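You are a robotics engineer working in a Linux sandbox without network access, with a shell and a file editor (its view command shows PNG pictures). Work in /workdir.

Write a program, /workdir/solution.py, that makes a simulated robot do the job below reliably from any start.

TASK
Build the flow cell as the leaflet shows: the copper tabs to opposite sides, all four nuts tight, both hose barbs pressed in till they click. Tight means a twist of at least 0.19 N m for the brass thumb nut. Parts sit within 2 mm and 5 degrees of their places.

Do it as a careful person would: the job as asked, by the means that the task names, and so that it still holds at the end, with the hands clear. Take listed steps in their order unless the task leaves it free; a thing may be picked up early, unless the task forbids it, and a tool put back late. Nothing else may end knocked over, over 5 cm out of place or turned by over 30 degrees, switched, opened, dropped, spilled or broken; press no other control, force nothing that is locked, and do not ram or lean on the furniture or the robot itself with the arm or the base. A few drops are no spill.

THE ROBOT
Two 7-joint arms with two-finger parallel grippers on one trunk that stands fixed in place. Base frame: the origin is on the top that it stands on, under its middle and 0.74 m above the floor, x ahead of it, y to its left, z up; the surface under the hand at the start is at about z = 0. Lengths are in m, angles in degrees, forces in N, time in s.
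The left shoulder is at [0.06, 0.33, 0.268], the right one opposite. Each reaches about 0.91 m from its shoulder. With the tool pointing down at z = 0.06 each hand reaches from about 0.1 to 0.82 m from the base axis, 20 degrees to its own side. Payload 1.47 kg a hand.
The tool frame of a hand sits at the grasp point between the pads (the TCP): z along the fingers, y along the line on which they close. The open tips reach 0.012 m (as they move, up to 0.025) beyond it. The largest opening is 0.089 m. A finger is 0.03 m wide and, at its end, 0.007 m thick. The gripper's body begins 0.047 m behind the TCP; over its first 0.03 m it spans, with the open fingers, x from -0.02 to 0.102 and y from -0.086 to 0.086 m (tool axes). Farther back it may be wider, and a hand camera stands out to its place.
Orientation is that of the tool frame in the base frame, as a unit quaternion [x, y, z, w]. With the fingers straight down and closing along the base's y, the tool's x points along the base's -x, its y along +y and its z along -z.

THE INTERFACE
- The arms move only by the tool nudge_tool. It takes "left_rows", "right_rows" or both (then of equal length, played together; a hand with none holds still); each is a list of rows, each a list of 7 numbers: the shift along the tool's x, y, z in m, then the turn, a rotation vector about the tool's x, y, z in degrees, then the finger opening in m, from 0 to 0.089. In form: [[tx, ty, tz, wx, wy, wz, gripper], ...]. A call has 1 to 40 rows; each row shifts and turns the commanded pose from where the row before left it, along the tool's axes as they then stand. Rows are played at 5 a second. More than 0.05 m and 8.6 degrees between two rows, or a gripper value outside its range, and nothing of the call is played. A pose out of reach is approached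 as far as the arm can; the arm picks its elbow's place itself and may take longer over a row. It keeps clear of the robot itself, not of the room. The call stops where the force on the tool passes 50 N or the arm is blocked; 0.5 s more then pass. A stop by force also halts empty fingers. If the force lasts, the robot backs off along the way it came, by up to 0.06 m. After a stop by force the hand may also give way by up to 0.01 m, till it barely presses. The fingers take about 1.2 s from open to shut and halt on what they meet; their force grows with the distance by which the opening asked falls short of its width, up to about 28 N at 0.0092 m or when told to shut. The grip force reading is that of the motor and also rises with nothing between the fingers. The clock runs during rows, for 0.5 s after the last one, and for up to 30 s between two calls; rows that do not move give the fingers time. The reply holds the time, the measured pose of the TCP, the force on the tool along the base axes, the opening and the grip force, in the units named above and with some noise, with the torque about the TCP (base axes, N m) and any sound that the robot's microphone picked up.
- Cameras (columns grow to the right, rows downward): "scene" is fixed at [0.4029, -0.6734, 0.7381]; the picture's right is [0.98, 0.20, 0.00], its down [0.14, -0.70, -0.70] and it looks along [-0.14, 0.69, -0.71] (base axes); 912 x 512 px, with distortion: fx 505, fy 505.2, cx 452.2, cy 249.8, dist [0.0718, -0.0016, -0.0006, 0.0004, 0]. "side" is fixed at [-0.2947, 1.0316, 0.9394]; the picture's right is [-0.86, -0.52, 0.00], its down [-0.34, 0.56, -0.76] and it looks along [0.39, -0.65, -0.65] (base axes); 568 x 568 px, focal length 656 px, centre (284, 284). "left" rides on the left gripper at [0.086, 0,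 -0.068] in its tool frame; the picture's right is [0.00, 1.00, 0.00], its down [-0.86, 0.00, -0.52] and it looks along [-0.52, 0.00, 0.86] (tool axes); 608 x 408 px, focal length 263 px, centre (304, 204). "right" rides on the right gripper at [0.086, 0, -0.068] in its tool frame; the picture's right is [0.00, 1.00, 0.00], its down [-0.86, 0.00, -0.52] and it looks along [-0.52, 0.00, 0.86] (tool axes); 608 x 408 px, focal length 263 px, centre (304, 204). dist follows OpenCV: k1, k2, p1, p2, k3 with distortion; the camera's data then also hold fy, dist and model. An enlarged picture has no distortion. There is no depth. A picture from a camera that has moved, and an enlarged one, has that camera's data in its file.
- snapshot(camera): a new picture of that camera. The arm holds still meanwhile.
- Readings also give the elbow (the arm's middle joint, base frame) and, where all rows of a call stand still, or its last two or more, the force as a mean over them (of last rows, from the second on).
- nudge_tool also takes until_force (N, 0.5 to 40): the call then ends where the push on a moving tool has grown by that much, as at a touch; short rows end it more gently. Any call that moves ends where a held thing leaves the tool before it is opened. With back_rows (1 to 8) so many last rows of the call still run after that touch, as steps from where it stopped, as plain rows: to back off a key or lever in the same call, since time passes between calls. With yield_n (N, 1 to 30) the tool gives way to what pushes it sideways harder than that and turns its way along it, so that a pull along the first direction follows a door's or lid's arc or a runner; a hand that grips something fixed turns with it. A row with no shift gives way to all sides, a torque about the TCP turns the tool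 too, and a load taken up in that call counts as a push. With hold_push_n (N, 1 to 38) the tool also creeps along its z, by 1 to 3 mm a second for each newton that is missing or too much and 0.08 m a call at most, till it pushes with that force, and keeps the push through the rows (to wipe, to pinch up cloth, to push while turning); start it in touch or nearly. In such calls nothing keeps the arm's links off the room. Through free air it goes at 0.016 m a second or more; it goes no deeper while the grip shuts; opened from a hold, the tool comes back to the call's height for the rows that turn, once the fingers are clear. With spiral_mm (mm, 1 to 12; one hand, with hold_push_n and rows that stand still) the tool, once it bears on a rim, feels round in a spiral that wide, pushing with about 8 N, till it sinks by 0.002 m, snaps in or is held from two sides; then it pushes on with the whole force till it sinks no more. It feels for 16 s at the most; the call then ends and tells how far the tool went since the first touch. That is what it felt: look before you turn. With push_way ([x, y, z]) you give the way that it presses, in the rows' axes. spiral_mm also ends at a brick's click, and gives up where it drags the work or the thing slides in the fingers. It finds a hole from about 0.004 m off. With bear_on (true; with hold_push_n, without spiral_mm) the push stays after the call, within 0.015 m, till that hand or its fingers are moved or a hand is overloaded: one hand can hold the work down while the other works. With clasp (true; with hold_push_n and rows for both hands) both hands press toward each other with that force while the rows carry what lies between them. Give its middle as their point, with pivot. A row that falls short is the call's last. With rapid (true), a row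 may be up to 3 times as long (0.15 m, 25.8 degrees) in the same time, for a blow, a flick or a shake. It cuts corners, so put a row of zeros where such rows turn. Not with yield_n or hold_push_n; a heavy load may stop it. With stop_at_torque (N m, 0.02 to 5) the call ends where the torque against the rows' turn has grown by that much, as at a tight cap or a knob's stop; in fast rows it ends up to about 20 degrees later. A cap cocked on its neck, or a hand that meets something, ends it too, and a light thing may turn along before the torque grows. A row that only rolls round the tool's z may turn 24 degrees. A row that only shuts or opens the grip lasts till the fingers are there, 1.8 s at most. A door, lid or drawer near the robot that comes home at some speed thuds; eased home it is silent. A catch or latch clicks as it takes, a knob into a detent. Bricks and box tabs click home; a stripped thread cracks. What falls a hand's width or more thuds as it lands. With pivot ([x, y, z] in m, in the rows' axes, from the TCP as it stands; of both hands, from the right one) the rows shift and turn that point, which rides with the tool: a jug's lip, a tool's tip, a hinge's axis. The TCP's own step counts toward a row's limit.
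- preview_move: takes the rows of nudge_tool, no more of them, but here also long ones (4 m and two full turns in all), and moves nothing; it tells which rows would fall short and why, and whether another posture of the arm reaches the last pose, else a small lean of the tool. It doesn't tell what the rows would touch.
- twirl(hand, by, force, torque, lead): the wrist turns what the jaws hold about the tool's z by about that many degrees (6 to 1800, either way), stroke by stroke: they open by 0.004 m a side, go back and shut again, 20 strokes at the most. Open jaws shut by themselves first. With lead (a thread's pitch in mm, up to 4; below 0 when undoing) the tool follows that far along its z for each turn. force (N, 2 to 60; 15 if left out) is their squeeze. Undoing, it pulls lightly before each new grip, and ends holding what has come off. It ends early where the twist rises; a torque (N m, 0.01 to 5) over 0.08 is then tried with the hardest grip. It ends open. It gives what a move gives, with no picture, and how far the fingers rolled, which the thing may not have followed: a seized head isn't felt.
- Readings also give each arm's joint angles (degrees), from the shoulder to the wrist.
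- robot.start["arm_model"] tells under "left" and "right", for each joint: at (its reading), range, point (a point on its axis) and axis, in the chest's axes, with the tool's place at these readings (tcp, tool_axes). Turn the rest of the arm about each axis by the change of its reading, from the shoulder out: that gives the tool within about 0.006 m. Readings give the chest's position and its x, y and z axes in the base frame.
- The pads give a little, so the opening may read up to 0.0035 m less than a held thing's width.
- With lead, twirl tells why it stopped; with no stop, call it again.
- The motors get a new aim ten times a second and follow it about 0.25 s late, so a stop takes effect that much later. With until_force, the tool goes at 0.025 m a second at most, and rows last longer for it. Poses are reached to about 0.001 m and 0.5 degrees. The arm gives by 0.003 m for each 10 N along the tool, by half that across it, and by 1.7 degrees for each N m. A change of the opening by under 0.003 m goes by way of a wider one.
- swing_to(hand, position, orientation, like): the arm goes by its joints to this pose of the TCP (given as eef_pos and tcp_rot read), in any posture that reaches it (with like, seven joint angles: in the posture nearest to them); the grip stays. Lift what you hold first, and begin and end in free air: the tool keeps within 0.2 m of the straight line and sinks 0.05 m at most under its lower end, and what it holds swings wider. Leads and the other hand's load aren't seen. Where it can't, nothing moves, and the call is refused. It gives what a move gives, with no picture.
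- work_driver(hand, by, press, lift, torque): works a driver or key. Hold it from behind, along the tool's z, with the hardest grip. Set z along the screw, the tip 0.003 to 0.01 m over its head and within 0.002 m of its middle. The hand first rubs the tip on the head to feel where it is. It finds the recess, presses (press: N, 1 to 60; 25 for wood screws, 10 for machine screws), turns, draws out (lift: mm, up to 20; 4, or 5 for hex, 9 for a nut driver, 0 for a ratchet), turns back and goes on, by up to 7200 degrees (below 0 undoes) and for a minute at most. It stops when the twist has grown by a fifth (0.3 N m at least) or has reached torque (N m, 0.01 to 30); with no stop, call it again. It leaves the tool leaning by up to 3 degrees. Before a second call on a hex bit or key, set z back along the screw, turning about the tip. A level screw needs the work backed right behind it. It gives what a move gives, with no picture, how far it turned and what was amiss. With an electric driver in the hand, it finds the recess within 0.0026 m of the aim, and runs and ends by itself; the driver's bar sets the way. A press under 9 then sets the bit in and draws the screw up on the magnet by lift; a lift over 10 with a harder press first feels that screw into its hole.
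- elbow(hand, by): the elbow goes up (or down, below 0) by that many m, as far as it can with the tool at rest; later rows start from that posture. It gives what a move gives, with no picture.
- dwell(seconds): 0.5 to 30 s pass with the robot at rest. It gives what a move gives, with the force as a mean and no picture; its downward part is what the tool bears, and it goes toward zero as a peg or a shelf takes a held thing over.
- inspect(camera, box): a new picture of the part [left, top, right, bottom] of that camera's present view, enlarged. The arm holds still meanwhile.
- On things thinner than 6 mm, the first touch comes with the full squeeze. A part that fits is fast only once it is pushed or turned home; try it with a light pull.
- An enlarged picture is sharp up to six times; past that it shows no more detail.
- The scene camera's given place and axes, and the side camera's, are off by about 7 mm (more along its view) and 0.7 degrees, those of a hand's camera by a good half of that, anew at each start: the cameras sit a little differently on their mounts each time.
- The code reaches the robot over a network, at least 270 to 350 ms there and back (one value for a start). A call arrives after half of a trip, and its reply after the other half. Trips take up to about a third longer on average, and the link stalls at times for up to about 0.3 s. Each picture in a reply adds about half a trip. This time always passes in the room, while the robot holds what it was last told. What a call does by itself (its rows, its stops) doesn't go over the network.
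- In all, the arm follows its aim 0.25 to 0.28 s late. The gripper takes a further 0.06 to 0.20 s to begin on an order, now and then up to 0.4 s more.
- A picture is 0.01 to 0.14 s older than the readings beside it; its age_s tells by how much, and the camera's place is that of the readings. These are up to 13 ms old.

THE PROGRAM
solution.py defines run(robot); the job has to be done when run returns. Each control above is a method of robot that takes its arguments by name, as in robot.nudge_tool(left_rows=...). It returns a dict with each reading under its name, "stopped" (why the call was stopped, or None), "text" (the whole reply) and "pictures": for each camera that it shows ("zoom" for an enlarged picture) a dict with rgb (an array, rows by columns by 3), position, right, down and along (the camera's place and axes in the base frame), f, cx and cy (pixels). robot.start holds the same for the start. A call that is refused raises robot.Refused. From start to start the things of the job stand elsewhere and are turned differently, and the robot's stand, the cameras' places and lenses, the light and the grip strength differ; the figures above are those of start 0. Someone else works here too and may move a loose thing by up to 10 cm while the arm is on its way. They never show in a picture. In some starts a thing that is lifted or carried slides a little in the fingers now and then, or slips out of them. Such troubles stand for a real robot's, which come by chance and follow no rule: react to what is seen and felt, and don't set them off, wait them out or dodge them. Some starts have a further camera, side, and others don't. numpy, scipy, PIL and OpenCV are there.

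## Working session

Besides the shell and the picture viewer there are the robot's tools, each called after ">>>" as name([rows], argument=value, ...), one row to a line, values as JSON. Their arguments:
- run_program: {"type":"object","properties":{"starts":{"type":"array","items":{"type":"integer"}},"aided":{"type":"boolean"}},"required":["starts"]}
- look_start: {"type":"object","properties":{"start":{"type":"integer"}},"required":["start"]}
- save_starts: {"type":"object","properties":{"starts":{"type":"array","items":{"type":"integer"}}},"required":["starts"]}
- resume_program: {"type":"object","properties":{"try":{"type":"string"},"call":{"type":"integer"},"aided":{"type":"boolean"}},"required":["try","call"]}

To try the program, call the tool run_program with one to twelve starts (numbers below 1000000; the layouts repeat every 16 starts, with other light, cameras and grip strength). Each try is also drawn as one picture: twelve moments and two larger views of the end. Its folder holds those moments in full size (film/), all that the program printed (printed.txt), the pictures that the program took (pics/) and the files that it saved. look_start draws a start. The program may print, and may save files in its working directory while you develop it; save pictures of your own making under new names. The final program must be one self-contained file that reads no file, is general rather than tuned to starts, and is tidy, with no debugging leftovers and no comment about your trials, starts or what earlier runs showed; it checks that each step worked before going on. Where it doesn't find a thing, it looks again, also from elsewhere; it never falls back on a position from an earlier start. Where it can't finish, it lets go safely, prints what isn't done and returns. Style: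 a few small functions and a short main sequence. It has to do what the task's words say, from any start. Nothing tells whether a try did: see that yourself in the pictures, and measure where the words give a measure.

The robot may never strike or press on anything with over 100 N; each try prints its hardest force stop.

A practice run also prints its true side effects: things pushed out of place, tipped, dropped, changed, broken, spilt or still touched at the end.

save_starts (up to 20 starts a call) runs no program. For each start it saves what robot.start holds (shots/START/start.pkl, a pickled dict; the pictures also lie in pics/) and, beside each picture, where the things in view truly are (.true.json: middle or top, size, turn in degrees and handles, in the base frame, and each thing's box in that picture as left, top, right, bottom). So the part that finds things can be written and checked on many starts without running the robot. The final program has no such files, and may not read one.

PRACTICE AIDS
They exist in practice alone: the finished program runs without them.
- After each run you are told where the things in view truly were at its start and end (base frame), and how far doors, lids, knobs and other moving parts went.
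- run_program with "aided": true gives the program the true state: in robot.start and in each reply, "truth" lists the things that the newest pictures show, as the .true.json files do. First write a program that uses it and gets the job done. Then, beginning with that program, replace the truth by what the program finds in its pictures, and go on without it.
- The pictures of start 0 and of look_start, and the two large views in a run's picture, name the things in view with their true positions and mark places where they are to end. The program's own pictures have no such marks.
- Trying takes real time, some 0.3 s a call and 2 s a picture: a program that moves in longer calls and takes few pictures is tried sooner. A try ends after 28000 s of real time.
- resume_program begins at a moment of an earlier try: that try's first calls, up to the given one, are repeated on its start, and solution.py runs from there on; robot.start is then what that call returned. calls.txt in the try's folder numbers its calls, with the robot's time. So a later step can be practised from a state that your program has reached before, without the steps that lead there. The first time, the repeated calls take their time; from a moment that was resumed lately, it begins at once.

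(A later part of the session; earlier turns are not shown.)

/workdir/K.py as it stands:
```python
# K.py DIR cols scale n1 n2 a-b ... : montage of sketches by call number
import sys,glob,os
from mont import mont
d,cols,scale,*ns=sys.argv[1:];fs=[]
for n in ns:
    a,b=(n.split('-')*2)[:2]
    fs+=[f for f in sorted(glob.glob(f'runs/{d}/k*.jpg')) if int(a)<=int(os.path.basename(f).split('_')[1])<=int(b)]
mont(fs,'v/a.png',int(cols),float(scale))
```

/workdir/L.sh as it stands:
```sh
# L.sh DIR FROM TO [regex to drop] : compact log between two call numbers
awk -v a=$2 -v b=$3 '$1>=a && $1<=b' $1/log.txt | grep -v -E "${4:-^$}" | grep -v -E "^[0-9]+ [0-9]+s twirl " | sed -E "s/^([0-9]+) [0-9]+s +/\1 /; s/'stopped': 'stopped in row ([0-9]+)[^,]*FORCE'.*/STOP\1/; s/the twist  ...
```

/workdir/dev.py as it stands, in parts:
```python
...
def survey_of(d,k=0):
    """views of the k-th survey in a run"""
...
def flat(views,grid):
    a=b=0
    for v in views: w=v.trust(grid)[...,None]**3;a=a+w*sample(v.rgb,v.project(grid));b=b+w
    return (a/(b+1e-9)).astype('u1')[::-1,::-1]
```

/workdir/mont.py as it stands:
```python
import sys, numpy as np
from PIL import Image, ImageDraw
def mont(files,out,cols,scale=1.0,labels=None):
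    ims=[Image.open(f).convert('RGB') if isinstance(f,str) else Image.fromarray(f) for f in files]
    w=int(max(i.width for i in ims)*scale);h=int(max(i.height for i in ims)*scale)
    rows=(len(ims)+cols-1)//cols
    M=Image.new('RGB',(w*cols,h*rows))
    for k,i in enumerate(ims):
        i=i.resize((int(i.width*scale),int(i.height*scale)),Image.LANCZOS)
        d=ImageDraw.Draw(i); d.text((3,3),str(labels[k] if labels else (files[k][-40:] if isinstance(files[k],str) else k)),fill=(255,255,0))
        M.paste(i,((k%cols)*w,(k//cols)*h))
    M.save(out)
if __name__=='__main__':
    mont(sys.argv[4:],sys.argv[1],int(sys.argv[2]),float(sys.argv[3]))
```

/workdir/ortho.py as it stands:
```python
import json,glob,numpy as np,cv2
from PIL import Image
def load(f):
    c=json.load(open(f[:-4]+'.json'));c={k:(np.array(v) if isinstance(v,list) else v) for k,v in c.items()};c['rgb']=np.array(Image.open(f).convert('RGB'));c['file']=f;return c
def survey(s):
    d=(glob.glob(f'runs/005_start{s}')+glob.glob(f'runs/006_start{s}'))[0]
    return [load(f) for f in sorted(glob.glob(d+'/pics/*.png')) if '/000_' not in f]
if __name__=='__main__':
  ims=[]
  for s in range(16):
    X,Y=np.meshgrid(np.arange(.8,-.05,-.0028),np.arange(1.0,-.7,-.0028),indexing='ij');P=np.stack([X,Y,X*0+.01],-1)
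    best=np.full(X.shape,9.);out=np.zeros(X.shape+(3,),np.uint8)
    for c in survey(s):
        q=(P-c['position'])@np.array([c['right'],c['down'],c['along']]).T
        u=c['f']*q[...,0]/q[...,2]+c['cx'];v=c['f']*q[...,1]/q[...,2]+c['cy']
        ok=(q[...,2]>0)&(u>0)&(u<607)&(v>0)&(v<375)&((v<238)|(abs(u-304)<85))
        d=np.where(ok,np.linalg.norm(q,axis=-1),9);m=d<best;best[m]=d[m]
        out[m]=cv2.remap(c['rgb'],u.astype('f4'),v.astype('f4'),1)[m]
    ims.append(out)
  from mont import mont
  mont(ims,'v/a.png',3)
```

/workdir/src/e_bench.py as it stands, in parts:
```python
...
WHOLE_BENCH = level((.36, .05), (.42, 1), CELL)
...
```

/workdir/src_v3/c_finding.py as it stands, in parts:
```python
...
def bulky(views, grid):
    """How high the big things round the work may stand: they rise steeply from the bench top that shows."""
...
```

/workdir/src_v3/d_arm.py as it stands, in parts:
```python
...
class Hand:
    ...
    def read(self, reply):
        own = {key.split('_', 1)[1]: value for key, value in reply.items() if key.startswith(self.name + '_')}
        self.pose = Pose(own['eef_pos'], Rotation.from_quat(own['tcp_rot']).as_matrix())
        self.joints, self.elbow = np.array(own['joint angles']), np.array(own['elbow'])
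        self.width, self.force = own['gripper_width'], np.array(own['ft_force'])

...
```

View /workdir/v/a.png

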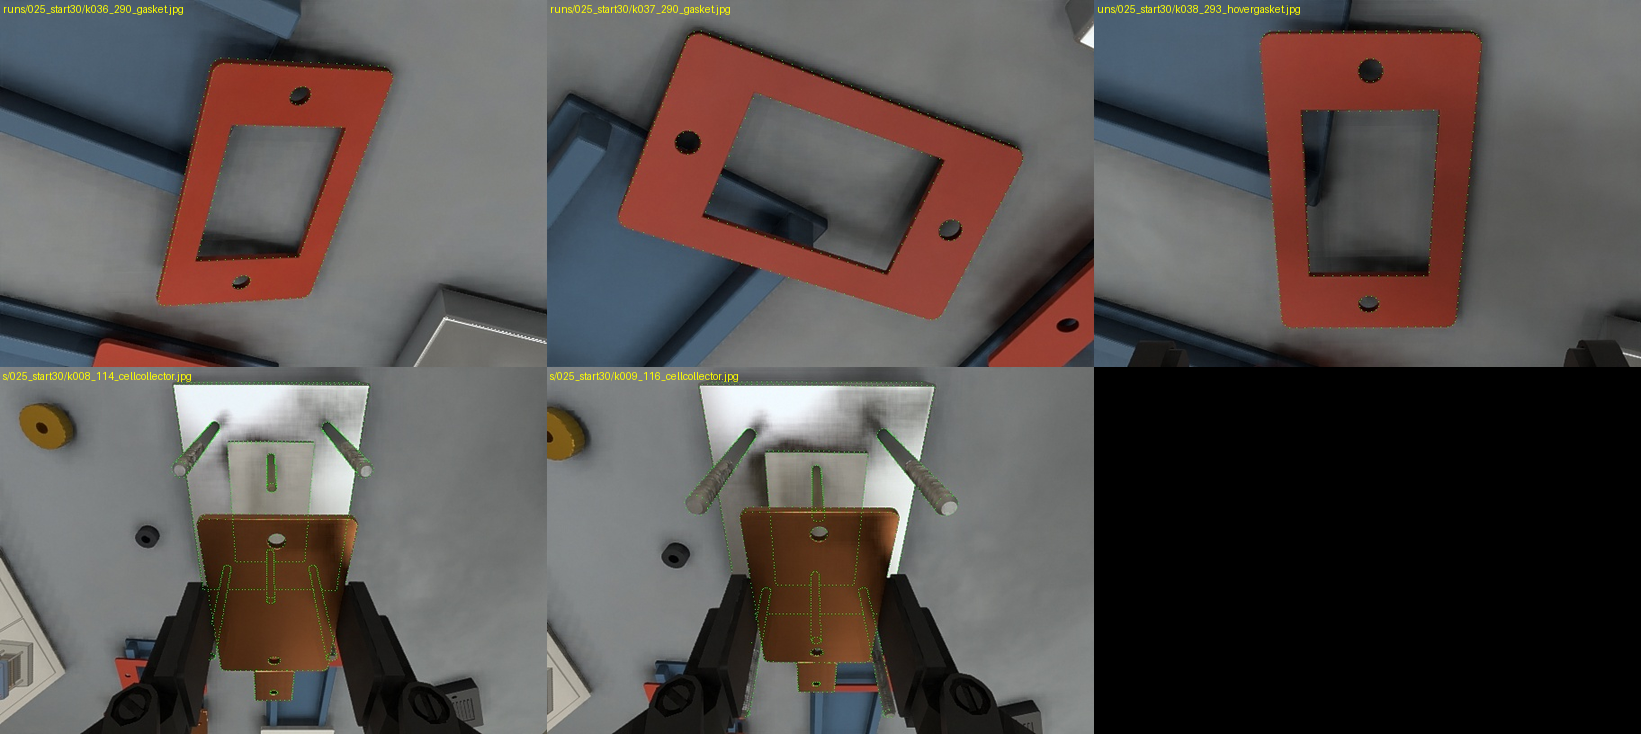

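```bash
cd /workdir && W=170 sh L.sh runs/025_start17 70 250 'listed|sighted|^[0-9]+ [0-9]+s +[lr] ' | head -64;  W=260 sh L.sh runs/025_start17 630 680 'listed' | head -40; python3 K.py 025_start17 3 .9 85-100
```

```text
80 calibrated left 5 (310.6 280.4 -0.0 y90.2 t0.0) 0.824 [-1. 4.1 1.2] [ 4.4 -0.3 -0.7]
80 wall 0.738
89 measured [[(372.0 539.8 16.7 y173.6 t0.0) 0.935 graphite]]
89 plan left 0.000 (0.0 0.0 26.3 y-0.0 t0.0) 0.052 True (372.0 539.8 43.0 y173.6 t0.0)
92 hover (371.7 539.7 17.4 y173.5 t0.4) 0.987
95 early -0.661
98 set down 1.272 (420.0 389.4 25.7 y90.0 t0.0)
113 measured [[(287.3 477.8 7.7 y110.1 t17.3) 0.969 graphite]]
113 plan left 2.940 (27.9 -0.0 29.4 y-0.0 t15.0) 0.052 True (286.0 506.9 35.8 y105.5 t22.8)
116 hover (287.7 477.4 8.1 y110.1 t17.3) 0.981
119 early 3.937
119 TROUBLE uncovering the parts the fingers meet something beside it
129 measured [[(285.8 476.9 7.7 y109.2 t17.4) 0.939 graphite]]
129 plan left 2.940 (20.1 0.0 29.4 y180.0 t15.0) 0.052 True (287.5 498.7 35.9 y-66.2 t22.7)
132 hover (286.3 477.2 8.3 y109.1 t17.3) 0.993
134 early 8.534
134 TROUBLE uncovering the parts the fingers meet something beside it
144 measured [[(284.5 476.8 8.2 y108.5 t18.6) 0.850 graphite]]
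144 plan left 2.940 (20.1 0.0 29.4 y-0.0 t15.0) 0.052 True (287.0 498.8 36.1 y113.4 t23.7)
147 hover (284.5 477.0 8.3 y108.6 t18.4) 0.994
149 early 7.366
149 TROUBLE uncovering the parts the fingers meet something beside it
159 measured [[(284.4 476.8 7.8 y108.6 t17.7) 0.906 graphite]]
159 plan left 2.940 (27.9 0.0 29.4 y180.0 t15.0) 0.052 True (284.0 506.0 35.9 y-76.0 t23.2)
162 hover (285.1 476.2 8.5 y108.7 t18.0) 0.994
165 early 4.613
165 TROUBLE uncovering the parts the fingers meet something beside it
175 measured [[(284.6 477.0 8.0 y108.6 t18.3) 0.960 graphite]]
175 plan left 2.940 (20.1 0.0 29.4 y180.0 t15.0) 0.052 True (286.9 498.9 36.0 y-66.6 t23.4)
178 hover (284.8 477.1 8.0 y108.7 t18.4) 0.956
180 early 8.096
180 TROUBLE uncovering the parts the fingers meet something beside it
190 measured [[(284.4 476.8 8.5 y108.4 t18.0) 0.916 graphite]]
190 plan left 2.940 (20.1 0.0 29.4 y-0.0 t15.0) 0.052 True (286.7 498.7 36.5 y113.1 t23.2)
193 hover (284.0 477.2 8.4 y108.4 t18.3) 0.994
195 early 6.736
195 TROUBLE uncovering the parts the fingers meet something beside it
205 measured [[(283.0 485.5 1.0 y108.1 t0.0) 0.441 graphite]]
209 measured [[(278.2 494.5 8.3 y-71.8 t17.5) 0.545 graphite]]
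213 measured [[(283.9 476.8 8.3 y108.3 t18.5) 0.954 graphite]]
213 plan left 5.940 (32.7 0.0 30.4 y180.0 t45.0) 0.052 True (282.8 510.8 37.1 y-54.1 t47.9)
216 hover (283.7 476.7 8.0 y108.2 t18.7) 0.949
219 early 3.347
223 set down 3.452 (480.0 566.1 33.5 y-90.0 t45.0)
630 r elbow 0 {'by': 0.2} (276.4 331.4 154.3 y45.6 t0.2) F [-0.1 0.5 -0.4] w21.9/0 {'right hand out of reach, approached as far as the arm can': 'row 1'} 
631 preview right hand(row 2: the arm would meet the robot's body; short by 0.082 m and 10.0 degrees; another posture of the arm reaches the last pose)
632 r nudge 12 (254.6 265.8 183.3 y45.6 t0.4) F [ 0.2 0.4 -0.8] w21.9/0 J [-98 -113 13 79 160 143 15] {'right hand out of reach, approached as far as the arm can': 'row 3 (row 3: the arm would meet the other arm; short by 0.01 m and 0.0 degrees)'} 
633 preview right hand(row 2: the arm would meet the robot's body; short by 0.06 m and 9.0 degrees; another posture of the arm reaches the last pose)
634 r nudge 6 (254.7 265.7 183.1 y45.5 t0.3) F [0.4 0. 0. ] w21.9/0 J [-98 -113 13 78 160 143 15] {'right hand out of reach, approached as far as the arm can': 'row 1 (row 1: the arm would meet the other arm; short by 0.008 m and 0.0 degrees)'} 
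635 preview right hand(row 2: the arm would meet the robot's body; short by 0.06 m and 9.0 degrees; another posture of the arm reaches the last pose)
635 TROUBLE putting in the washer the right hand finds no way
635 ==== washer (197.5 255.0 0.0 y0.0 t0.0)
636 r elbow 0 {'by': 0.2} (254.7 265.7 183.1 y45.5 t0.3) F [-0.3 0.9 0. ] w21.9/0 {'right hand out of reach, approached as far as the arm can': 'row 1'} 
637 r nudge 8 (254.7 265.7 183.1 y45.5 t0.3) F [ 0.4 0.1 -0.1] w21.9/0 J [-98 -113 13 78 160 143 15] {'right hand out of reach, approached as far as the arm can': 'row 1 (row 1: the arm would meet the other arm; short by 0.007 m and 0.0 degrees)'} 
638 preview right hand(row 2: the arm would meet the robot's body; short by 0.06 m and 9.0 degrees; another posture of the arm reaches the last pose)
639 r nudge 6 (254.7 265.7 183.1 y45.5 t0.3) F [-0.1 0. 0. ] w21.9/0 J [-98 -113 13 78 160 143 15] {'right hand out of reach, approached as far as the arm can': 'row 1 (row 1: the arm would meet the other arm; short by 0.007 m and 0.0 degrees)'} 
640 preview right hand(row 2: the arm would meet the robot's body; short by 0.06 m and 9.0 degrees; another posture of the arm reaches the last pose)
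640 TROUBLE putting in the washer the right hand finds no way
640 ==== washer (197.5 255.0 0.0 y0.0 t0.0)
641 r elbow 0 {'by': 0.2} (254.7 265.7 183.1 y45.5 t0.3) F [-0.4 -0.6 0. ] w21.9/0 {'right hand out of reach, approached as far as the arm can': 'row 1'} 
642 r nudge 8 (254.7 265.7 183.1 y45.5 t0.3) F [-0.3 0.1 -0.2] w21.9/0 J [-98 -113 13 78 160 143 15] {'right hand out of reach, approached as far as the arm can': 'row 1 (row 1: the arm would meet the other arm; short by 0.008 m and 0.0 degrees)'} 
643 preview right hand(row 2: the arm would meet the other arm; short by 0.07 m and 11.0 degrees; another posture of the arm reaches the last pose)
644 r nudge 6 (254.7 265.7 183.1 y45.5 t0.3) F [ 0.3 -0.2 0.8] w21.9/0 J [-98 -113 13 78 160 143 15] {'right hand out of reach, approached as far as the arm can': 'row 1 (row 1: the arm would meet the other arm; short by 0.007 m and 0.0 degrees)'} 
645 preview right hand(row 2: the arm would meet the robot's body; short by 0.06 m and 9.0 degrees; another posture of the arm reaches the last pose)
645 TROUBLE putting in the washer the right hand finds no way
645 ==== washer (197.5 255.0 0.0 y0.0 t0.0)
646 r elbow 0 {'by': 0.2} (254.7 265.7 183.1 y45.5 t0.3) F [0.2 0.4 0.2] w21.9/0 {'right hand out of reach, approached as far as the arm can': 'row 1'} 
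647 r nudge 8 (254.7 265.7 183.1 y45.5 t0.3) F [ 0.3 -0.2 0.7] w21.9/0 J [-98 -113 13 78 160 143 15] {'right hand out of reach, approached as far as the arm can': 'row 1 (row 1: the arm would meet the other arm; short by 0.007 m and 0.0 degrees)'} 
648 preview right hand(row 2: the arm would meet the robot's body; short by 0.06 m and 9.0 degrees; another posture of the arm reaches the last pose)
649 r nudge 6 (254.7 265.7 183.1 y45.5 t0.3) F [ 0.3 -0.7 0.3] w21.9/0 J [-98 -113 13 78 160 143 15] {'right hand out of reach, approached as far as the arm can': 'row 1 (row 1: the arm would meet the other arm; short by 0.008 m and 0.0 degrees)'} 
650 preview right hand(row 2: the arm would meet the robot's body; short by 0.06 m and 9.0 degrees; another posture of the arm reaches the last pose)
650 TROUBLE putting in the washer the right hand finds no way
650 ==== washer (197.5 255.0 0.0 y0.0 t0.0)
651 r elbow 0 {'by': 0.2} (254.7 265.7 183.1 y45.5 t0.3) F [ 0.8 0.4 -0.5] w21.9/0 {'right hand out of reach, approached as far as the arm can': 'row 1'} 
652 r nudge 8 (254.7 265.7 183.1 y45.5 t0.3) F [0.1 0.4 0.7] w21.9/0 J [-98 -113 13 78 160 143 15] {'right hand out of reach, approached as far as the arm can': 'row 1 (row 1: the arm would meet the other arm; short by 0.008 m and 0.0 degrees)'} 
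653 preview right hand(row 2: the arm would meet the other arm; short by 0.07 m and 11.0 degrees; another posture of the arm reaches the last pose)
654 r nudge 6 (254.7 265.7 183.1 y45.5 t0.3) F [0. 0. 0.5] w21.9/0 J [-98 -113 13 78 160 143 15] {'right hand out of reach, approached as far as the arm can': 'row 1 (row 1: the arm would meet the other arm; short by 0.008 m and 0.0 degrees)'} 
655 preview right hand(row 2: the arm would meet the other arm; short by 0.07 m and 11.0 degrees; another posture of the arm reaches the last pose)
655 TROUBLE putting in the washer the right hand finds no way
655 ==== washer (197.5 255.0 0.0 y0.0 t0.0)
656 r elbow 0 {'by': 0.2} (254.7 265.7 183.1 y45.5 t0.3) F [-0.7 0. -0.4] w21.9/0 {'right hand out of reach, approached as far as the arm can': 'row 1'} 
657 r nudge 8 (254.7 265.7 183.1 y45.5 t0.3) F [ 0.3 0.4 -0.3] w21.9/0 J [-98 -113 13 78 160 143 15] {'right hand out of reach, approached as far as the arm can': 'row 1 (row 1: the arm would meet the other arm; short by 0.007 m and 0.0 degrees)'} 
658 preview right hand(row 2: the arm would meet the other arm; short by 0.07 m and 11.0 degrees; another posture of the arm reaches the last pose)
659 r nudge 6 (254.7 265.7 183.1 y45.5 t0.3) F [-0.5 -0.4 0.2] w21.9/0 J [-98 -113 13 78 160 143 15] {'right hand out of reach, approached as far as the arm can': 'row 1 (row 1: the arm would meet the other arm; short by 0.008 m and 0.0 degrees)'} 
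```

View /workdir/v/a.png

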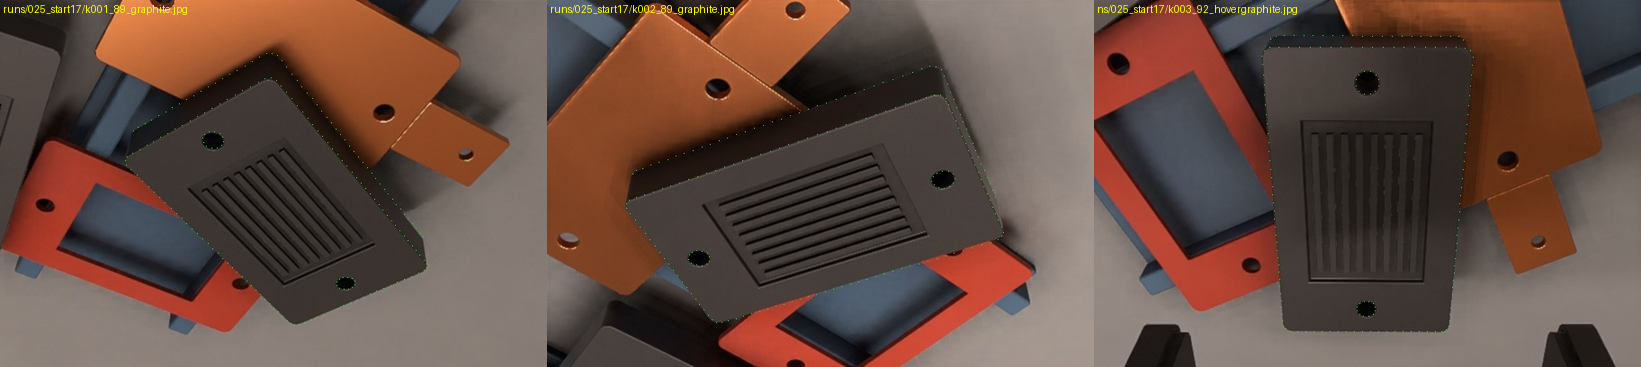

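```bash
cd /workdir && grep -n "swing\|preview\|REFUSED" runs/025_start17/log.txt | sed -E 's/F \[[^]]*\]//' | cut -c1-220 | awk -F: '$1<700' | head -50;  W=200 sh L.sh runs/025_start17 585 630 'listed|sighted' | sed -E 's/F \[[^]]*\]//'
```

```text
495:509 928s preview left hand would fall short: row 7, 8 (row 7: the arm would meet the robot's body; short by 0.022 m and 15.0 degrees; another posture of the arm reaches the last pose)
497:511 933s     l swing 0  (237.7 514.6 247.6 y105.2 t14.7)  w52.0/28 J [102 63 -147 156 19 73 42]  
498:512 933s   REFUSED swing_to it found no way there; nothing moved
499:513 933s preview left hand would fall short: row 4, 5 (row 4: the arm would meet the robot's body; short by 0.021 m and 16.0 degrees; another posture of the arm reaches the last pose)
501:515 937s     l swing 0  (274.8 470.5 247.8 y58.4 t14.8)  w52.0/27 J [119 66 -154 160 22 70 6]  
502:516 937s   REFUSED swing_to it found no way there; nothing moved
503:517 937s preview left hand would fall short: row 2 (row 2: the arm would meet the robot's body; short by 0.02 m and 3.0 degrees; another posture of the arm reaches the last pose)
630:631 1156s preview right hand would fall short: row 2, 3, 4, 5, 6, 7, 8 (row 2: the arm would meet the robot's body; short by 0.082 m and 10.0 degrees; another posture of the arm reaches the last pose)
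632:633 1160s preview right hand would fall short: row 2, 3, 4, 5, 6, 7 (row 2: the arm would meet the robot's body; short by 0.06 m and 9.0 degrees; another posture of the arm reaches the last pose)
634:635 1161s preview right hand would fall short: row 2, 3, 4, 5, 6, 7 (row 2: the arm would meet the robot's body; short by 0.06 m and 9.0 degrees; another posture of the arm reaches the last pose)
639:638 1164s preview right hand would fall short: row 2, 3, 4, 5, 6, 7 (row 2: the arm would meet the robot's body; short by 0.06 m and 9.0 degrees; another posture of the arm reaches the last pose)
641:640 1166s preview right hand would fall short: row 2, 3, 4, 5, 6, 7 (row 2: the arm would meet the robot's body; short by 0.06 m and 9.0 degrees; another posture of the arm reaches the last pose)
646:643 1169s preview right hand would fall short: row 2, 3, 4, 5, 6, 7 (row 2: the arm would meet the other arm; short by 0.07 m and 11.0 degrees; another posture of the arm reaches the last pose)
648:645 1171s preview right hand would fall short: row 2, 3, 4, 5, 6, 7 (row 2: the arm would meet the robot's body; short by 0.06 m and 9.0 degrees; another posture of the arm reaches the last pose)
653:648 1174s preview right hand would fall short: row 2, 3, 4, 5, 6, 7 (row 2: the arm would meet the robot's body; short by 0.06 m and 9.0 degrees; another posture of the arm reaches the last pose)
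655:650 1176s preview right hand would fall short: row 2, 3, 4, 5, 6, 7 (row 2: the arm would meet the robot's body; short by 0.06 m and 9.0 degrees; another posture of the arm reaches the last pose)
660:653 1179s preview right hand would fall short: row 2, 3, 4, 5, 6, 7 (row 2: the arm would meet the other arm; short by 0.07 m and 11.0 degrees; another posture of the arm reaches the last pose)
662:655 1180s preview right hand would fall short: row 2, 3, 4, 5, 6, 7 (row 2: the arm would meet the other arm; short by 0.07 m and 11.0 degrees; another posture of the arm reaches the last pose)
667:658 1184s preview right hand would fall short: row 2, 3, 4, 5, 6, 7 (row 2: the arm would meet the other arm; short by 0.07 m and 11.0 degrees; another posture of the arm reaches the last pose)
669:660 1185s preview right hand would fall short: row 2, 3, 4, 5, 6, 7 (row 2: the arm would meet the other arm; short by 0.069 m and 10.0 degrees; another posture of the arm reaches the last pose)
674:663 1188s preview right hand would fall short: row 2, 3, 4, 5, 6, 7 (row 2: the arm would meet the other arm; short by 0.069 m and 10.0 degrees; another posture of the arm reaches the last pose)
676:665 1190s preview right hand would fall short: row 2, 3, 4, 5, 6, 7 (row 2: the arm would meet the other arm; short by 0.069 m and 10.0 degrees; another posture of the arm reaches the last pose)
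681:668 1193s preview right hand would fall short: row 2, 3, 4, 5, 6, 7 (row 2: the arm would meet the other arm; short by 0.069 m and 10.0 degrees; another posture of the arm reaches the last pose)
683:670 1194s preview right hand would fall short: row 2, 3, 4, 5, 6, 7 (row 2: the arm would meet the other arm; short by 0.069 m and 10.0 degrees; another posture of the arm reaches the last pose)
688:673 1198s preview right hand would fall short: row 2, 3, 4, 5, 6, 7 (row 2: the arm would meet the other arm; short by 0.069 m and 10.0 degrees; another posture of the arm reaches the last pose)
690:675 1199s preview right hand would fall short: row 2, 3, 4, 5, 6, 7 (row 2: the arm would meet the other arm; short by 0.069 m and 10.0 degrees; another posture of the arm reaches the last pose)
695:678 1202s preview right hand would fall short: row 2, 3, 4, 5, 6, 7 (row 2: the arm would meet the other arm; short by 0.069 m and 10.0 degrees; another posture of the arm reaches the last pose)
697:680 1204s preview right hand would fall short: row 2, 3, 4, 5, 6, 7 (row 2: the arm would meet the other arm; short by 0.07 m and 11.0 degrees; another posture of the arm reaches the last pose)
585 r nudge 11 {uf5} (310.1 279.8 101.6 y90.5 t0.2)  w33.8/28 J [-88 -52 141 72 32 68 -39] {STOP9
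585 seated (0.3 -0.2 63.7 y-179.7 t0.1) False
586 r nudge 36 (310.3 279.4 101.5 y89.7 t0.3)  w33.8/28 J [-87 -52 139 72 33 68 -38] 
587 r nudge 3 {uf5} (310.3 279.4 101.5 y89.8 t0.3)  w33.8/28 
587 reseated (-0.1 -0.6 63.6 y179.6 t0.1)
588 r nudge 2 (310.3 279.3 101.4 y89.8 t0.3)  w39.5/0 
589 r nudge 4 (309.8 279.6 111.8 y89.8 t0.3)  w39.5/0 
590 r nudge 2 (310.2 279.2 151.7 y89.8 t0.4)  w39.5/0 
592 r nudge 20 (372.8 227.8 224.6 y-39.8 t10.6)  w88.8/0 J [-89 -48 120 69 50 87 76] 
596 r nudge 14 (270.8 206.1 227.5 y-120.1 t10.6)  w88.8/0 J [-52 -30 109 102 32 59 168] 
598 measured [[(310.4 279.8 62.3 y90.5 t0.2) 0.864 end plate]]
598 excess -0.432
598 ==== washer (432.5 192.5 0.0 y0.0 t0.0)
600 r nudge 8 (418.8 110.8 153.6 y-99.9 t10.8)  w88.8/0 J [-79 -30 121 109 41 52 123] 
604 r nudge 38 (349.2 191.8 153.2 y-179.6 t10.7)  w88.8/0 J [-91 -28 150 98 5 52 -120] 
606 measured [[(432.6 192.5 0.3 y-37.1 t0.0) 1.000 washer] [(440.1 199.6 -6.4 y-136.5 t52.1) 0.415 barb]]
606 excess inf
606 plan right 0.000 (0.0 0.0 26.0 y-45.0 t0.0) 0.016 True (432.6 192.5 26.3 y-82.1 t0.0)
608 r nudge 36 (432.7 192.9 100.2 y-81.9 t0.2)  w26.0/0 J [-87 -60 117 76 54 75 110] 
609 hover (433.2 191.8 0.5 y-37.1 t0.1) 1.000
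610 r nudge 3 (432.7 192.5 49.7 y-81.9 t0.2)  w26.0/0 
611 r nudge 6 {uf4} (431.9 192.5 31.0 y-81.9 t0.2)  w26.0/0 J [-88 -66 120 78 58 69 108] 
612 r nudge 6 {uf4} (432.4 192.3 26.0 y-81.9 t0.2)  w26.0/0 J [-88 -66 120 78 58 68 108] 
612 early -0.321
613 r nudge 2 (432.5 192.5 26.3 y-81.9 t0.4)  w15.0/28 
614 r nudge 3 (432.8 192.1 35.6 y-81.9 t0.4)  w15.0/28 
615 r nudge 2 (431.9 192.6 66.1 y-81.9 t0.4)  w15.0/28 
616 r elbow 0 {'by': 0.2} (432.3 193.5 67.1 y-82.3 t0.3)  w15.0/28 {'right hand out of reach, approached as far as the arm can': 'row 1'} 
618 r nudge 19 (276.3 331.8 137.2 y45.6 t0.3)  w15.0/28 J [-96 -57 152 50 23 77 18] 
619 mark (310.9 280.3 63.4 y90.4 t0.0) 0.823
619 cell washer (52.1 34.6 111.2 y0.2 t0.2) 0.905 world (275.9 332.1 111.2 y90.6 t0.2) moved 0.527
620 r nudge 3 {uf6} (278.5 331.9 127.0 y45.6 t0.3)  w15.0/28 
621 mark (311.0 280.1 63.4 y90.4 t0.0) 0.856
621 cell washer (52.7 32.4 101.0 y0.3 t0.2) 1.000 world (278.2 332.6 101.0 y90.7 t0.2) moved 0.398
622 r nudge 2 (277.8 331.0 123.4 y45.1 t0.3)  w15.0/28 
623 r nudge 9 {uf8} (277.2 331.4 114.5 y45.1 t0.3)  w15.0/28 J [-95 -58 152 52 24 74 17] 
623 entry (52.2 33.7 88.5 y-0.3 t0.0)
624 r nudge 5 {uf10} (277.1 331.3 106.3 y45.1 t0.3)  w15.0/28 J [-95 -58 152 54 25 73 17] 
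625 r nudge 11 {uf5} (277.1 331.9 101.0 y45.6 t0.2)  w15.0/27 J [-95 -59 152 53 25 73 16] {STOP11
625 seated (52.9 33.3 75.0 y0.3 t0.1) False
626 r nudge 2 (277.2 331.9 100.9 y45.6 t0.2)  w21.9/0 
627 r nudge 4 (277.2 331.8 115.5 y45.6 t0.2)  w21.9/0 
628 r nudge 2 (276.5 331.5 154.8 y45.6 t0.2)  w21.9/0 
629 mark (311.4 280.1 63.1 y90.3 t0.0) 0.828
629 cell washer (52.4 33.2 74.8 y0.0 t0.0) 0.848 world (277.8 332.3 74.8 y90.3 t0.0) moved 0.186
629 excess -0.178
629 ==== washer (197.5 255.0 0.0 y0.0 t0.0)
630 r elbow 0 {'by': 0.2} (276.4 331.4 154.3 y45.6 t0.2)  w21.9/0 {'right hand out of reach, approached as far as the arm can': 'row 1'} 
```

```bash
cd /workdir && cat > t8.py <<'E'
import re,glob,numpy as np
for d in sorted(glob.glob('runs/025_*')):
    L=open(d+'/log.txt').read().splitlines()
    J=[(l.split()[2],eval(re.search(r' J (\[[-\d, ]+\])',l).group(1)),int(l.split()[0])) for l in L if re.search(r' J \[',l)]
    out=[]
    for h in 'lr':
        a=np.array([j for k,j,n in J if k==h]);out.append('%s n%d flip %d%% J2max %d'%(h,len(a),100*np.mean((abs(a[:,2])>120)&(abs(a[:,1])>30)),abs(a[:,1]).max()))
    print(d[9:],out,'swings',sum(' swing ' in l for l in L),'refused',sum('REFUSED' in l for l in L),'hindered',sum(' preview ' in l for l in L),'elbows',sum(' elbow ' in l for l in L),'short',[int(l.split()[0]) for l in L if 'nudge' in l and 'out of reach' in l][:8])
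E
python3 t8.py; grep -h "preview" runs/025_*/log.txt | grep -v start17 | sed -E 's/.*\(row [0-9]+: //; s/; short by[^;]*//; s/turned by.*//' | sort | uniq -c | sort -rn
```

```text
     21 the arm would meet the other arm; another posture of the arm reaches the last pose)
     18 joint 4 at its end (1 is at the shoulder); another posture of the arm reaches the last pose)
     12 the arm would meet the robot's body; another posture of the arm reaches the last pose)
      3 the arm is stretched; another posture of the arm reaches the last pose)
      3 joint 7 at its end (1 is at the shoulder); another posture of the arm reaches the last pose)
      2 joint 4, 7 at its end (1 is at the shoulder); another posture of the arm reaches the last pose)
      1 the arm is stretched; no clear posture reaches the last pose from here; it does with the tool 
      1 the arm is stretched; no clear posture reaches the last pose from here)
      1 joint 3 at its end (1 is at the shoulder); another posture of the arm reaches the last pose)
      1 joint 2, 4 at its end (1 is at the shoulder); another posture of the arm reaches the last pose)Traceback (most recent call last):
  File "/workdir/t8.py", line 4, in <module>
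    J=[(l.split()[2],eval(re.search(r' J (\[[-\d, ]+\])',l).group(1)),int(l.split()[0])) for l in L if re.search(r' J \[',l)]
                     ~~~~^^^^^^^^^^^^^^^^^^^^^^^^^^^^^^^^^^^^^^^^^^^^
  File "<string>", line 1
    [-33 -34 -23 125 -12 87 13]
     ^^^^^^^^^^^^^^^^^^^
SyntaxError: invalid syntax. Perhaps you forgot a comma?
```

```bash
cd /workdir && grep -n "TROUBLE" runs/025_start22/log.txt | cut -c1-120 | head -5; grep -n "force on the tool passed" runs/025_start22/log.txt | cut -c1-250; n=$(grep -m1 TROUBLE runs/025_start22/log.txt | cut -d' ' -f1); W=210 sh L.sh runs/025_start22 $((n-12)) $((n+30)) 'listed|sighted'| sed -E "s/\{'stops so far[^}]*\}//"
```

```text
473:529 964s TROUBLE putting in the end plate the base is not made out
583:640 1183s TROUBLE putting in the washer it is not where it seemed to be
590:648 1200s TROUBLE putting in the washer what was taken for it is a barb
594:652 1210s TROUBLE putting in the washer the right hand has no place to look from
596:652 1210s TROUBLE putting in the washer the right hand has no place to look from
18:48 82s     r nudge 22  (243.6 -800.6 180.2 y166.1 t5.0) F [-0.5  3.2  2.1] w88.1/0 J [-44 8 -27 117 10 53 117] {'stopped': 'stopped in row 21 (right hand): the force on the tool passed its limit at 50 N (the readings are from after the stop)', 'st
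19:50 85s     r nudge 8  (252.0 -805.8 183.1 y-162.5 t8.8) F [0.2 1.1 4.5] w89.4/0 J [-48 10 -25 113 16 56 82] {'stopped': 'stopped in row 8 (right hand): the force on the tool passed its limit at 60 N (the readings are from after the stop)', 'stops 
21:55 91s     r nudge 16  (231.6 -791.0 163.6 y-106.8 t6.5) F [-0.8 -0.4  0.7] w89.3/0 J [-52 12 -21 114 11 60 28] {'stopped': 'stopped in row 5 (right hand): the force on the tool passed its limit at 50 N (the readings are from after the stop)', 'st
517 r nudge 29 (169.6 -191.9 106.3 y-81.5 t29.7) F [-0.2 -0.4 0.2] w43.5/0 J [70 -26 -1 163 -15 70 159]  
518 hover (175.2 -232.8 0.3 y98.5 t0.0) 0.888
519 r nudge 3 (172.9 -217.9 63.0 y-81.4 t29.7) F [ 0.3 0.3 -0.1] w43.5/0  
520 r nudge 6 {uf4} (174.5 -225.9 46.1 y-81.7 t29.8) F [-0.4 1.1 0.6] w43.5/0 J [65 -20 -2 172 -21 55 161]  
521 r nudge 6 {uf4} (174.7 -228.0 42.0 y-81.7 t29.8) F [ 0.2 -0.1 -0.1] w43.5/0 J [65 -19 -2 172 -22 54 162]  
521 early 0.338
522 r nudge 2 (174.7 -228.0 42.0 y-81.7 t29.8) F [0.4 0.5 0.7] w34.2/28  
523 r nudge 4 (174.1 -228.7 51.7 y-81.7 t29.8) F [ 0.7 -0.4 -3.6] w34.2/28  
524 r nudge 2 (172.7 -213.9 78.4 y-81.7 t29.8) F [ 0.3 0.2 -4.4] w34.2/28  
526 r nudge 12 (256.3 -2.3 153.9 y-81.7 t29.8) F [-0.4 -0.4 -3.8] w34.2/28 J [66 9 2 119 -15 79 156]  
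527 mark (256.4 -7.0 -0.0 y97.3 t0.0) 0.333
527 cell end plate (-0.2 -0.4 112.8 y1.1 t0.3) 0.842 world (256.8 -7.2 112.8 y98.4 t0.3) moved 1.323
528 r nudge 3 {uf6} (256.7 -2.6 141.8 y-82.4 t30.0) F [-0.1 -0.4 -3.8] w34.2/28  
529 mark (256.4 -7.0 -0.0 y97.3 t0.0) 0
529 TROUBLE putting in the end plate the base is not made out
530 r nudge 2 (256.6 -2.6 141.8 y-82.4 t30.0) F [ 0. 0.6 -3.5] w34.2/28  
531 r nudge 4 (256.5 -1.9 151.2 y-82.4 t30.0) F [ 0.7 1. -3.5] w34.2/27  
532 r nudge 2 (255.4 -2.4 160.9 y-82.4 t30.0) F [ 0.2 0.1 -4.5] w34.2/28  
532 set down 3.853 (124.3 -87.7 40.8 y-150.1 t29.8)
534 r nudge 40 (124.5 -88.0 110.7 y-150.5 t30.0) F [-0.7 -0.1 -3.8] w34.2/27 J [147 -80 -80 146 -47 90 -97]  
535 r nudge 2 (124.2 -89.0 78.3 y-150.1 t29.9) F [ 0.7 0.3 -3.6] w34.2/28  
536 r nudge 11 {uf4} (127.3 -85.3 43.4 y-150.1 t29.9) F [-0.8 0.2 -4.3] w34.2/28 J [149 -81 -92 146 -57 85 -99]  
537 r nudge 7 {uf4} (126.2 -86.3 42.1 y-150.1 t29.9) F [ 0.1 0.5 -3.3] w34.2/28 J [149 -81 -93 147 -57 85 -99] {STOP4
538 r nudge 2 (126.2 -86.2 42.0 y-150.1 t29.9) F [-0.4 0.5 0. ] w39.5/0  
539 r nudge 4 (133.0 -82.5 55.4 y-150.1 t29.9) F [-0.3 -0.1 0.5] w39.5/0  
540 r nudge 2 (132.6 -81.4 93.6 y-150.1 t29.8) F [ 0.6 -0.7 0.6] w39.5/0  
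541 r elbow 0 {'by': 0.2} (132.4 -81.4 93.5 y-150.1 t29.9) F [-0.5 0.4 -1.2] w39.5/0  
543 r nudge 9 (178.9 -35.2 210.7 y-160.1 t10.7) F [ 0.1 -0.4 -1. ] w88.9/0 J [111 -42 -33 151 -34 65 -101]  
547 r nudge 38 (281.0 -83.9 205.4 y-80.1 t10.7) F [ 0.8 0.4 -0.2] w88.9/0 J [54 -32 -11 151 4 54 123]  
549 measured [[(258.1 -6.9 57.4 y98.5 t0.0) 0.994 insulator]]
549 ==== end plate (121.8 -88.5 1.1 y29.9 t0.2)
551 r nudge 22 (193.1 -618.3 351.1 y-65.3 t0.0) F [-0.9 0.9 0.5] w88.9/0 J [27 -68 -44 120 -44 113 52]  
553 l nudge 26 (161.9 -18.5 165.1 y59.9 t10.9) F [-0.4 -0.2 -0.1] w88.5/0 J [154 94 -118 143 81 113 73]  
556 l elbow 0 {'by': 0.2} (161.9 -18.4 165.1 y59.9 t11.0) F [0. 0.9 0.6] w88.5/0  
558 l nudge 13 (200.2 -117.9 164.6 y-19.9 t11.0) F [ 0.7 0.4 -0.2] w88.5/0 J [137 34 -80 113 41 76 21]  
```

View /workdir/runs/025_start22/film.png

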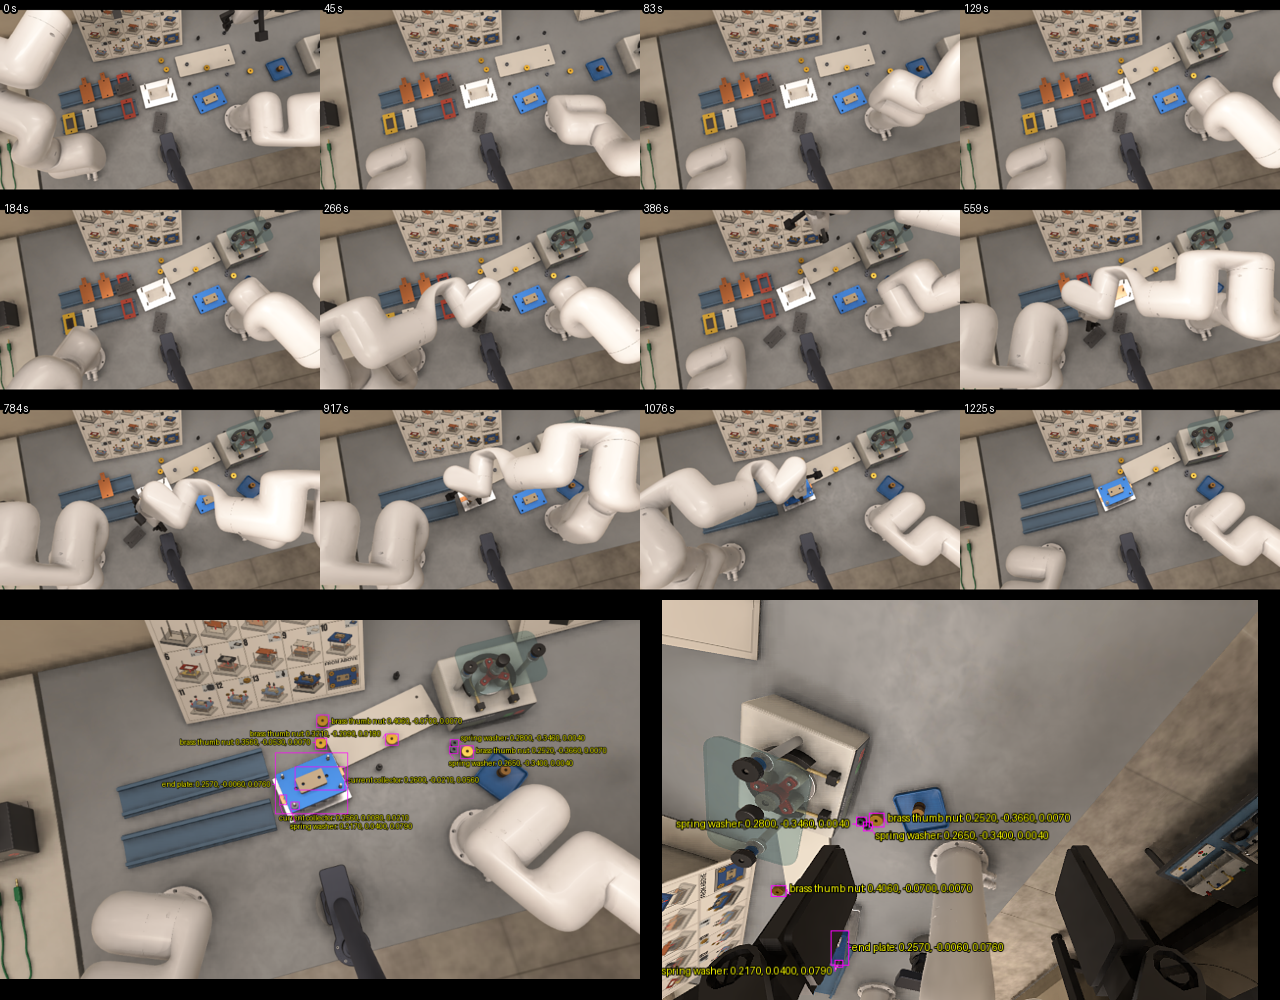

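```bash
cd /workdir && W=150 sh L.sh runs/025_start22 44 62 | sed -E "s/\{'stop.*//" ; cat > t8.py <<'E'
from dev import *
ims=[]
for s in (17,22,23,26,28,30,4,25):
    vs=survey_of(f'runs/025_start{s}')
    im=flat(vs,WHOLE_BENCH).copy();h=bulky(vs,WHOLE_BENCH)[::-1,::-1]
    for lev,c in((.01,(255,0,0)),(.1,(255,255,0)),(.2,(0,255,0))):
        cs,_=cv2.findContours(np.uint8(h>lev),cv2.RETR_LIST,cv2.CHAIN_APPROX_NONE);cv2.drawContours(im,cs,-1,c,1)
    cv2.putText(im,str(s),(10,20),0,.7,(255,255,0),2)
    ims.append(im)
mont(ims,'v/a.png',2)
E
python3 t8.py
```

```text
45 r nudge 9 (360.4 -117.9 309.7 y-89.9 t10.0) F [-0.9 0.1 0.6] w88.6/0 J [3 -28 22 130 20 74 107] 
46 wall 0.688
48 r nudge 22 (243.6 -800.6 180.2 y166.1 t5.0) F [-0.5 3.2 2.1] w88.1/0 J [-44 8 -27 117 10 53 117] 
50 r nudge 8 (252.0 -805.8 183.1 y-162.5 t8.8) F [0.2 1.1 4.5] w89.4/0 J [-48 10 -25 113 16 56 82] 
52 r nudge 9 (217.4 -799.9 181.4 y-120.4 t5.1) F [ 2.6 -14.4 28.3] w90.0/2 J [-51 7 -23 117 10 55 41] 
55 r nudge 16 (231.6 -791.0 163.6 y-106.8 t6.5) F [-0.8 -0.4 0.7] w89.3/0 J [-52 12 -21 114 11 60 28] 
57 r nudge 24 (257.4 -795.4 163.3 y-25.1 t0.9) F [ 0.7 -0.9 1.5] w89.3/0 J [-54 12 -14 114 4 56 -45] 
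57 calibrated right 1 (293.3 -785.8 0.0 y95.0 t0.0) 0.195 [ 0.2 -1.1 1.7] [-0.6 0.4 0.3]
59 r nudge 23 (335.9 -16.6 153.1 y-60.1 t4.7) F [ 0.6 0.6 -0.4] w88.7/0 J [-28 -17 73 135 26 52 87] 
62 r nudge 11 (294.4 -90.6 153.6 y-0.2 t4.9) F [-1.1 0.2 -0.6] w88.7/0 J [-7 -26 48 146 26 59 23] 
```

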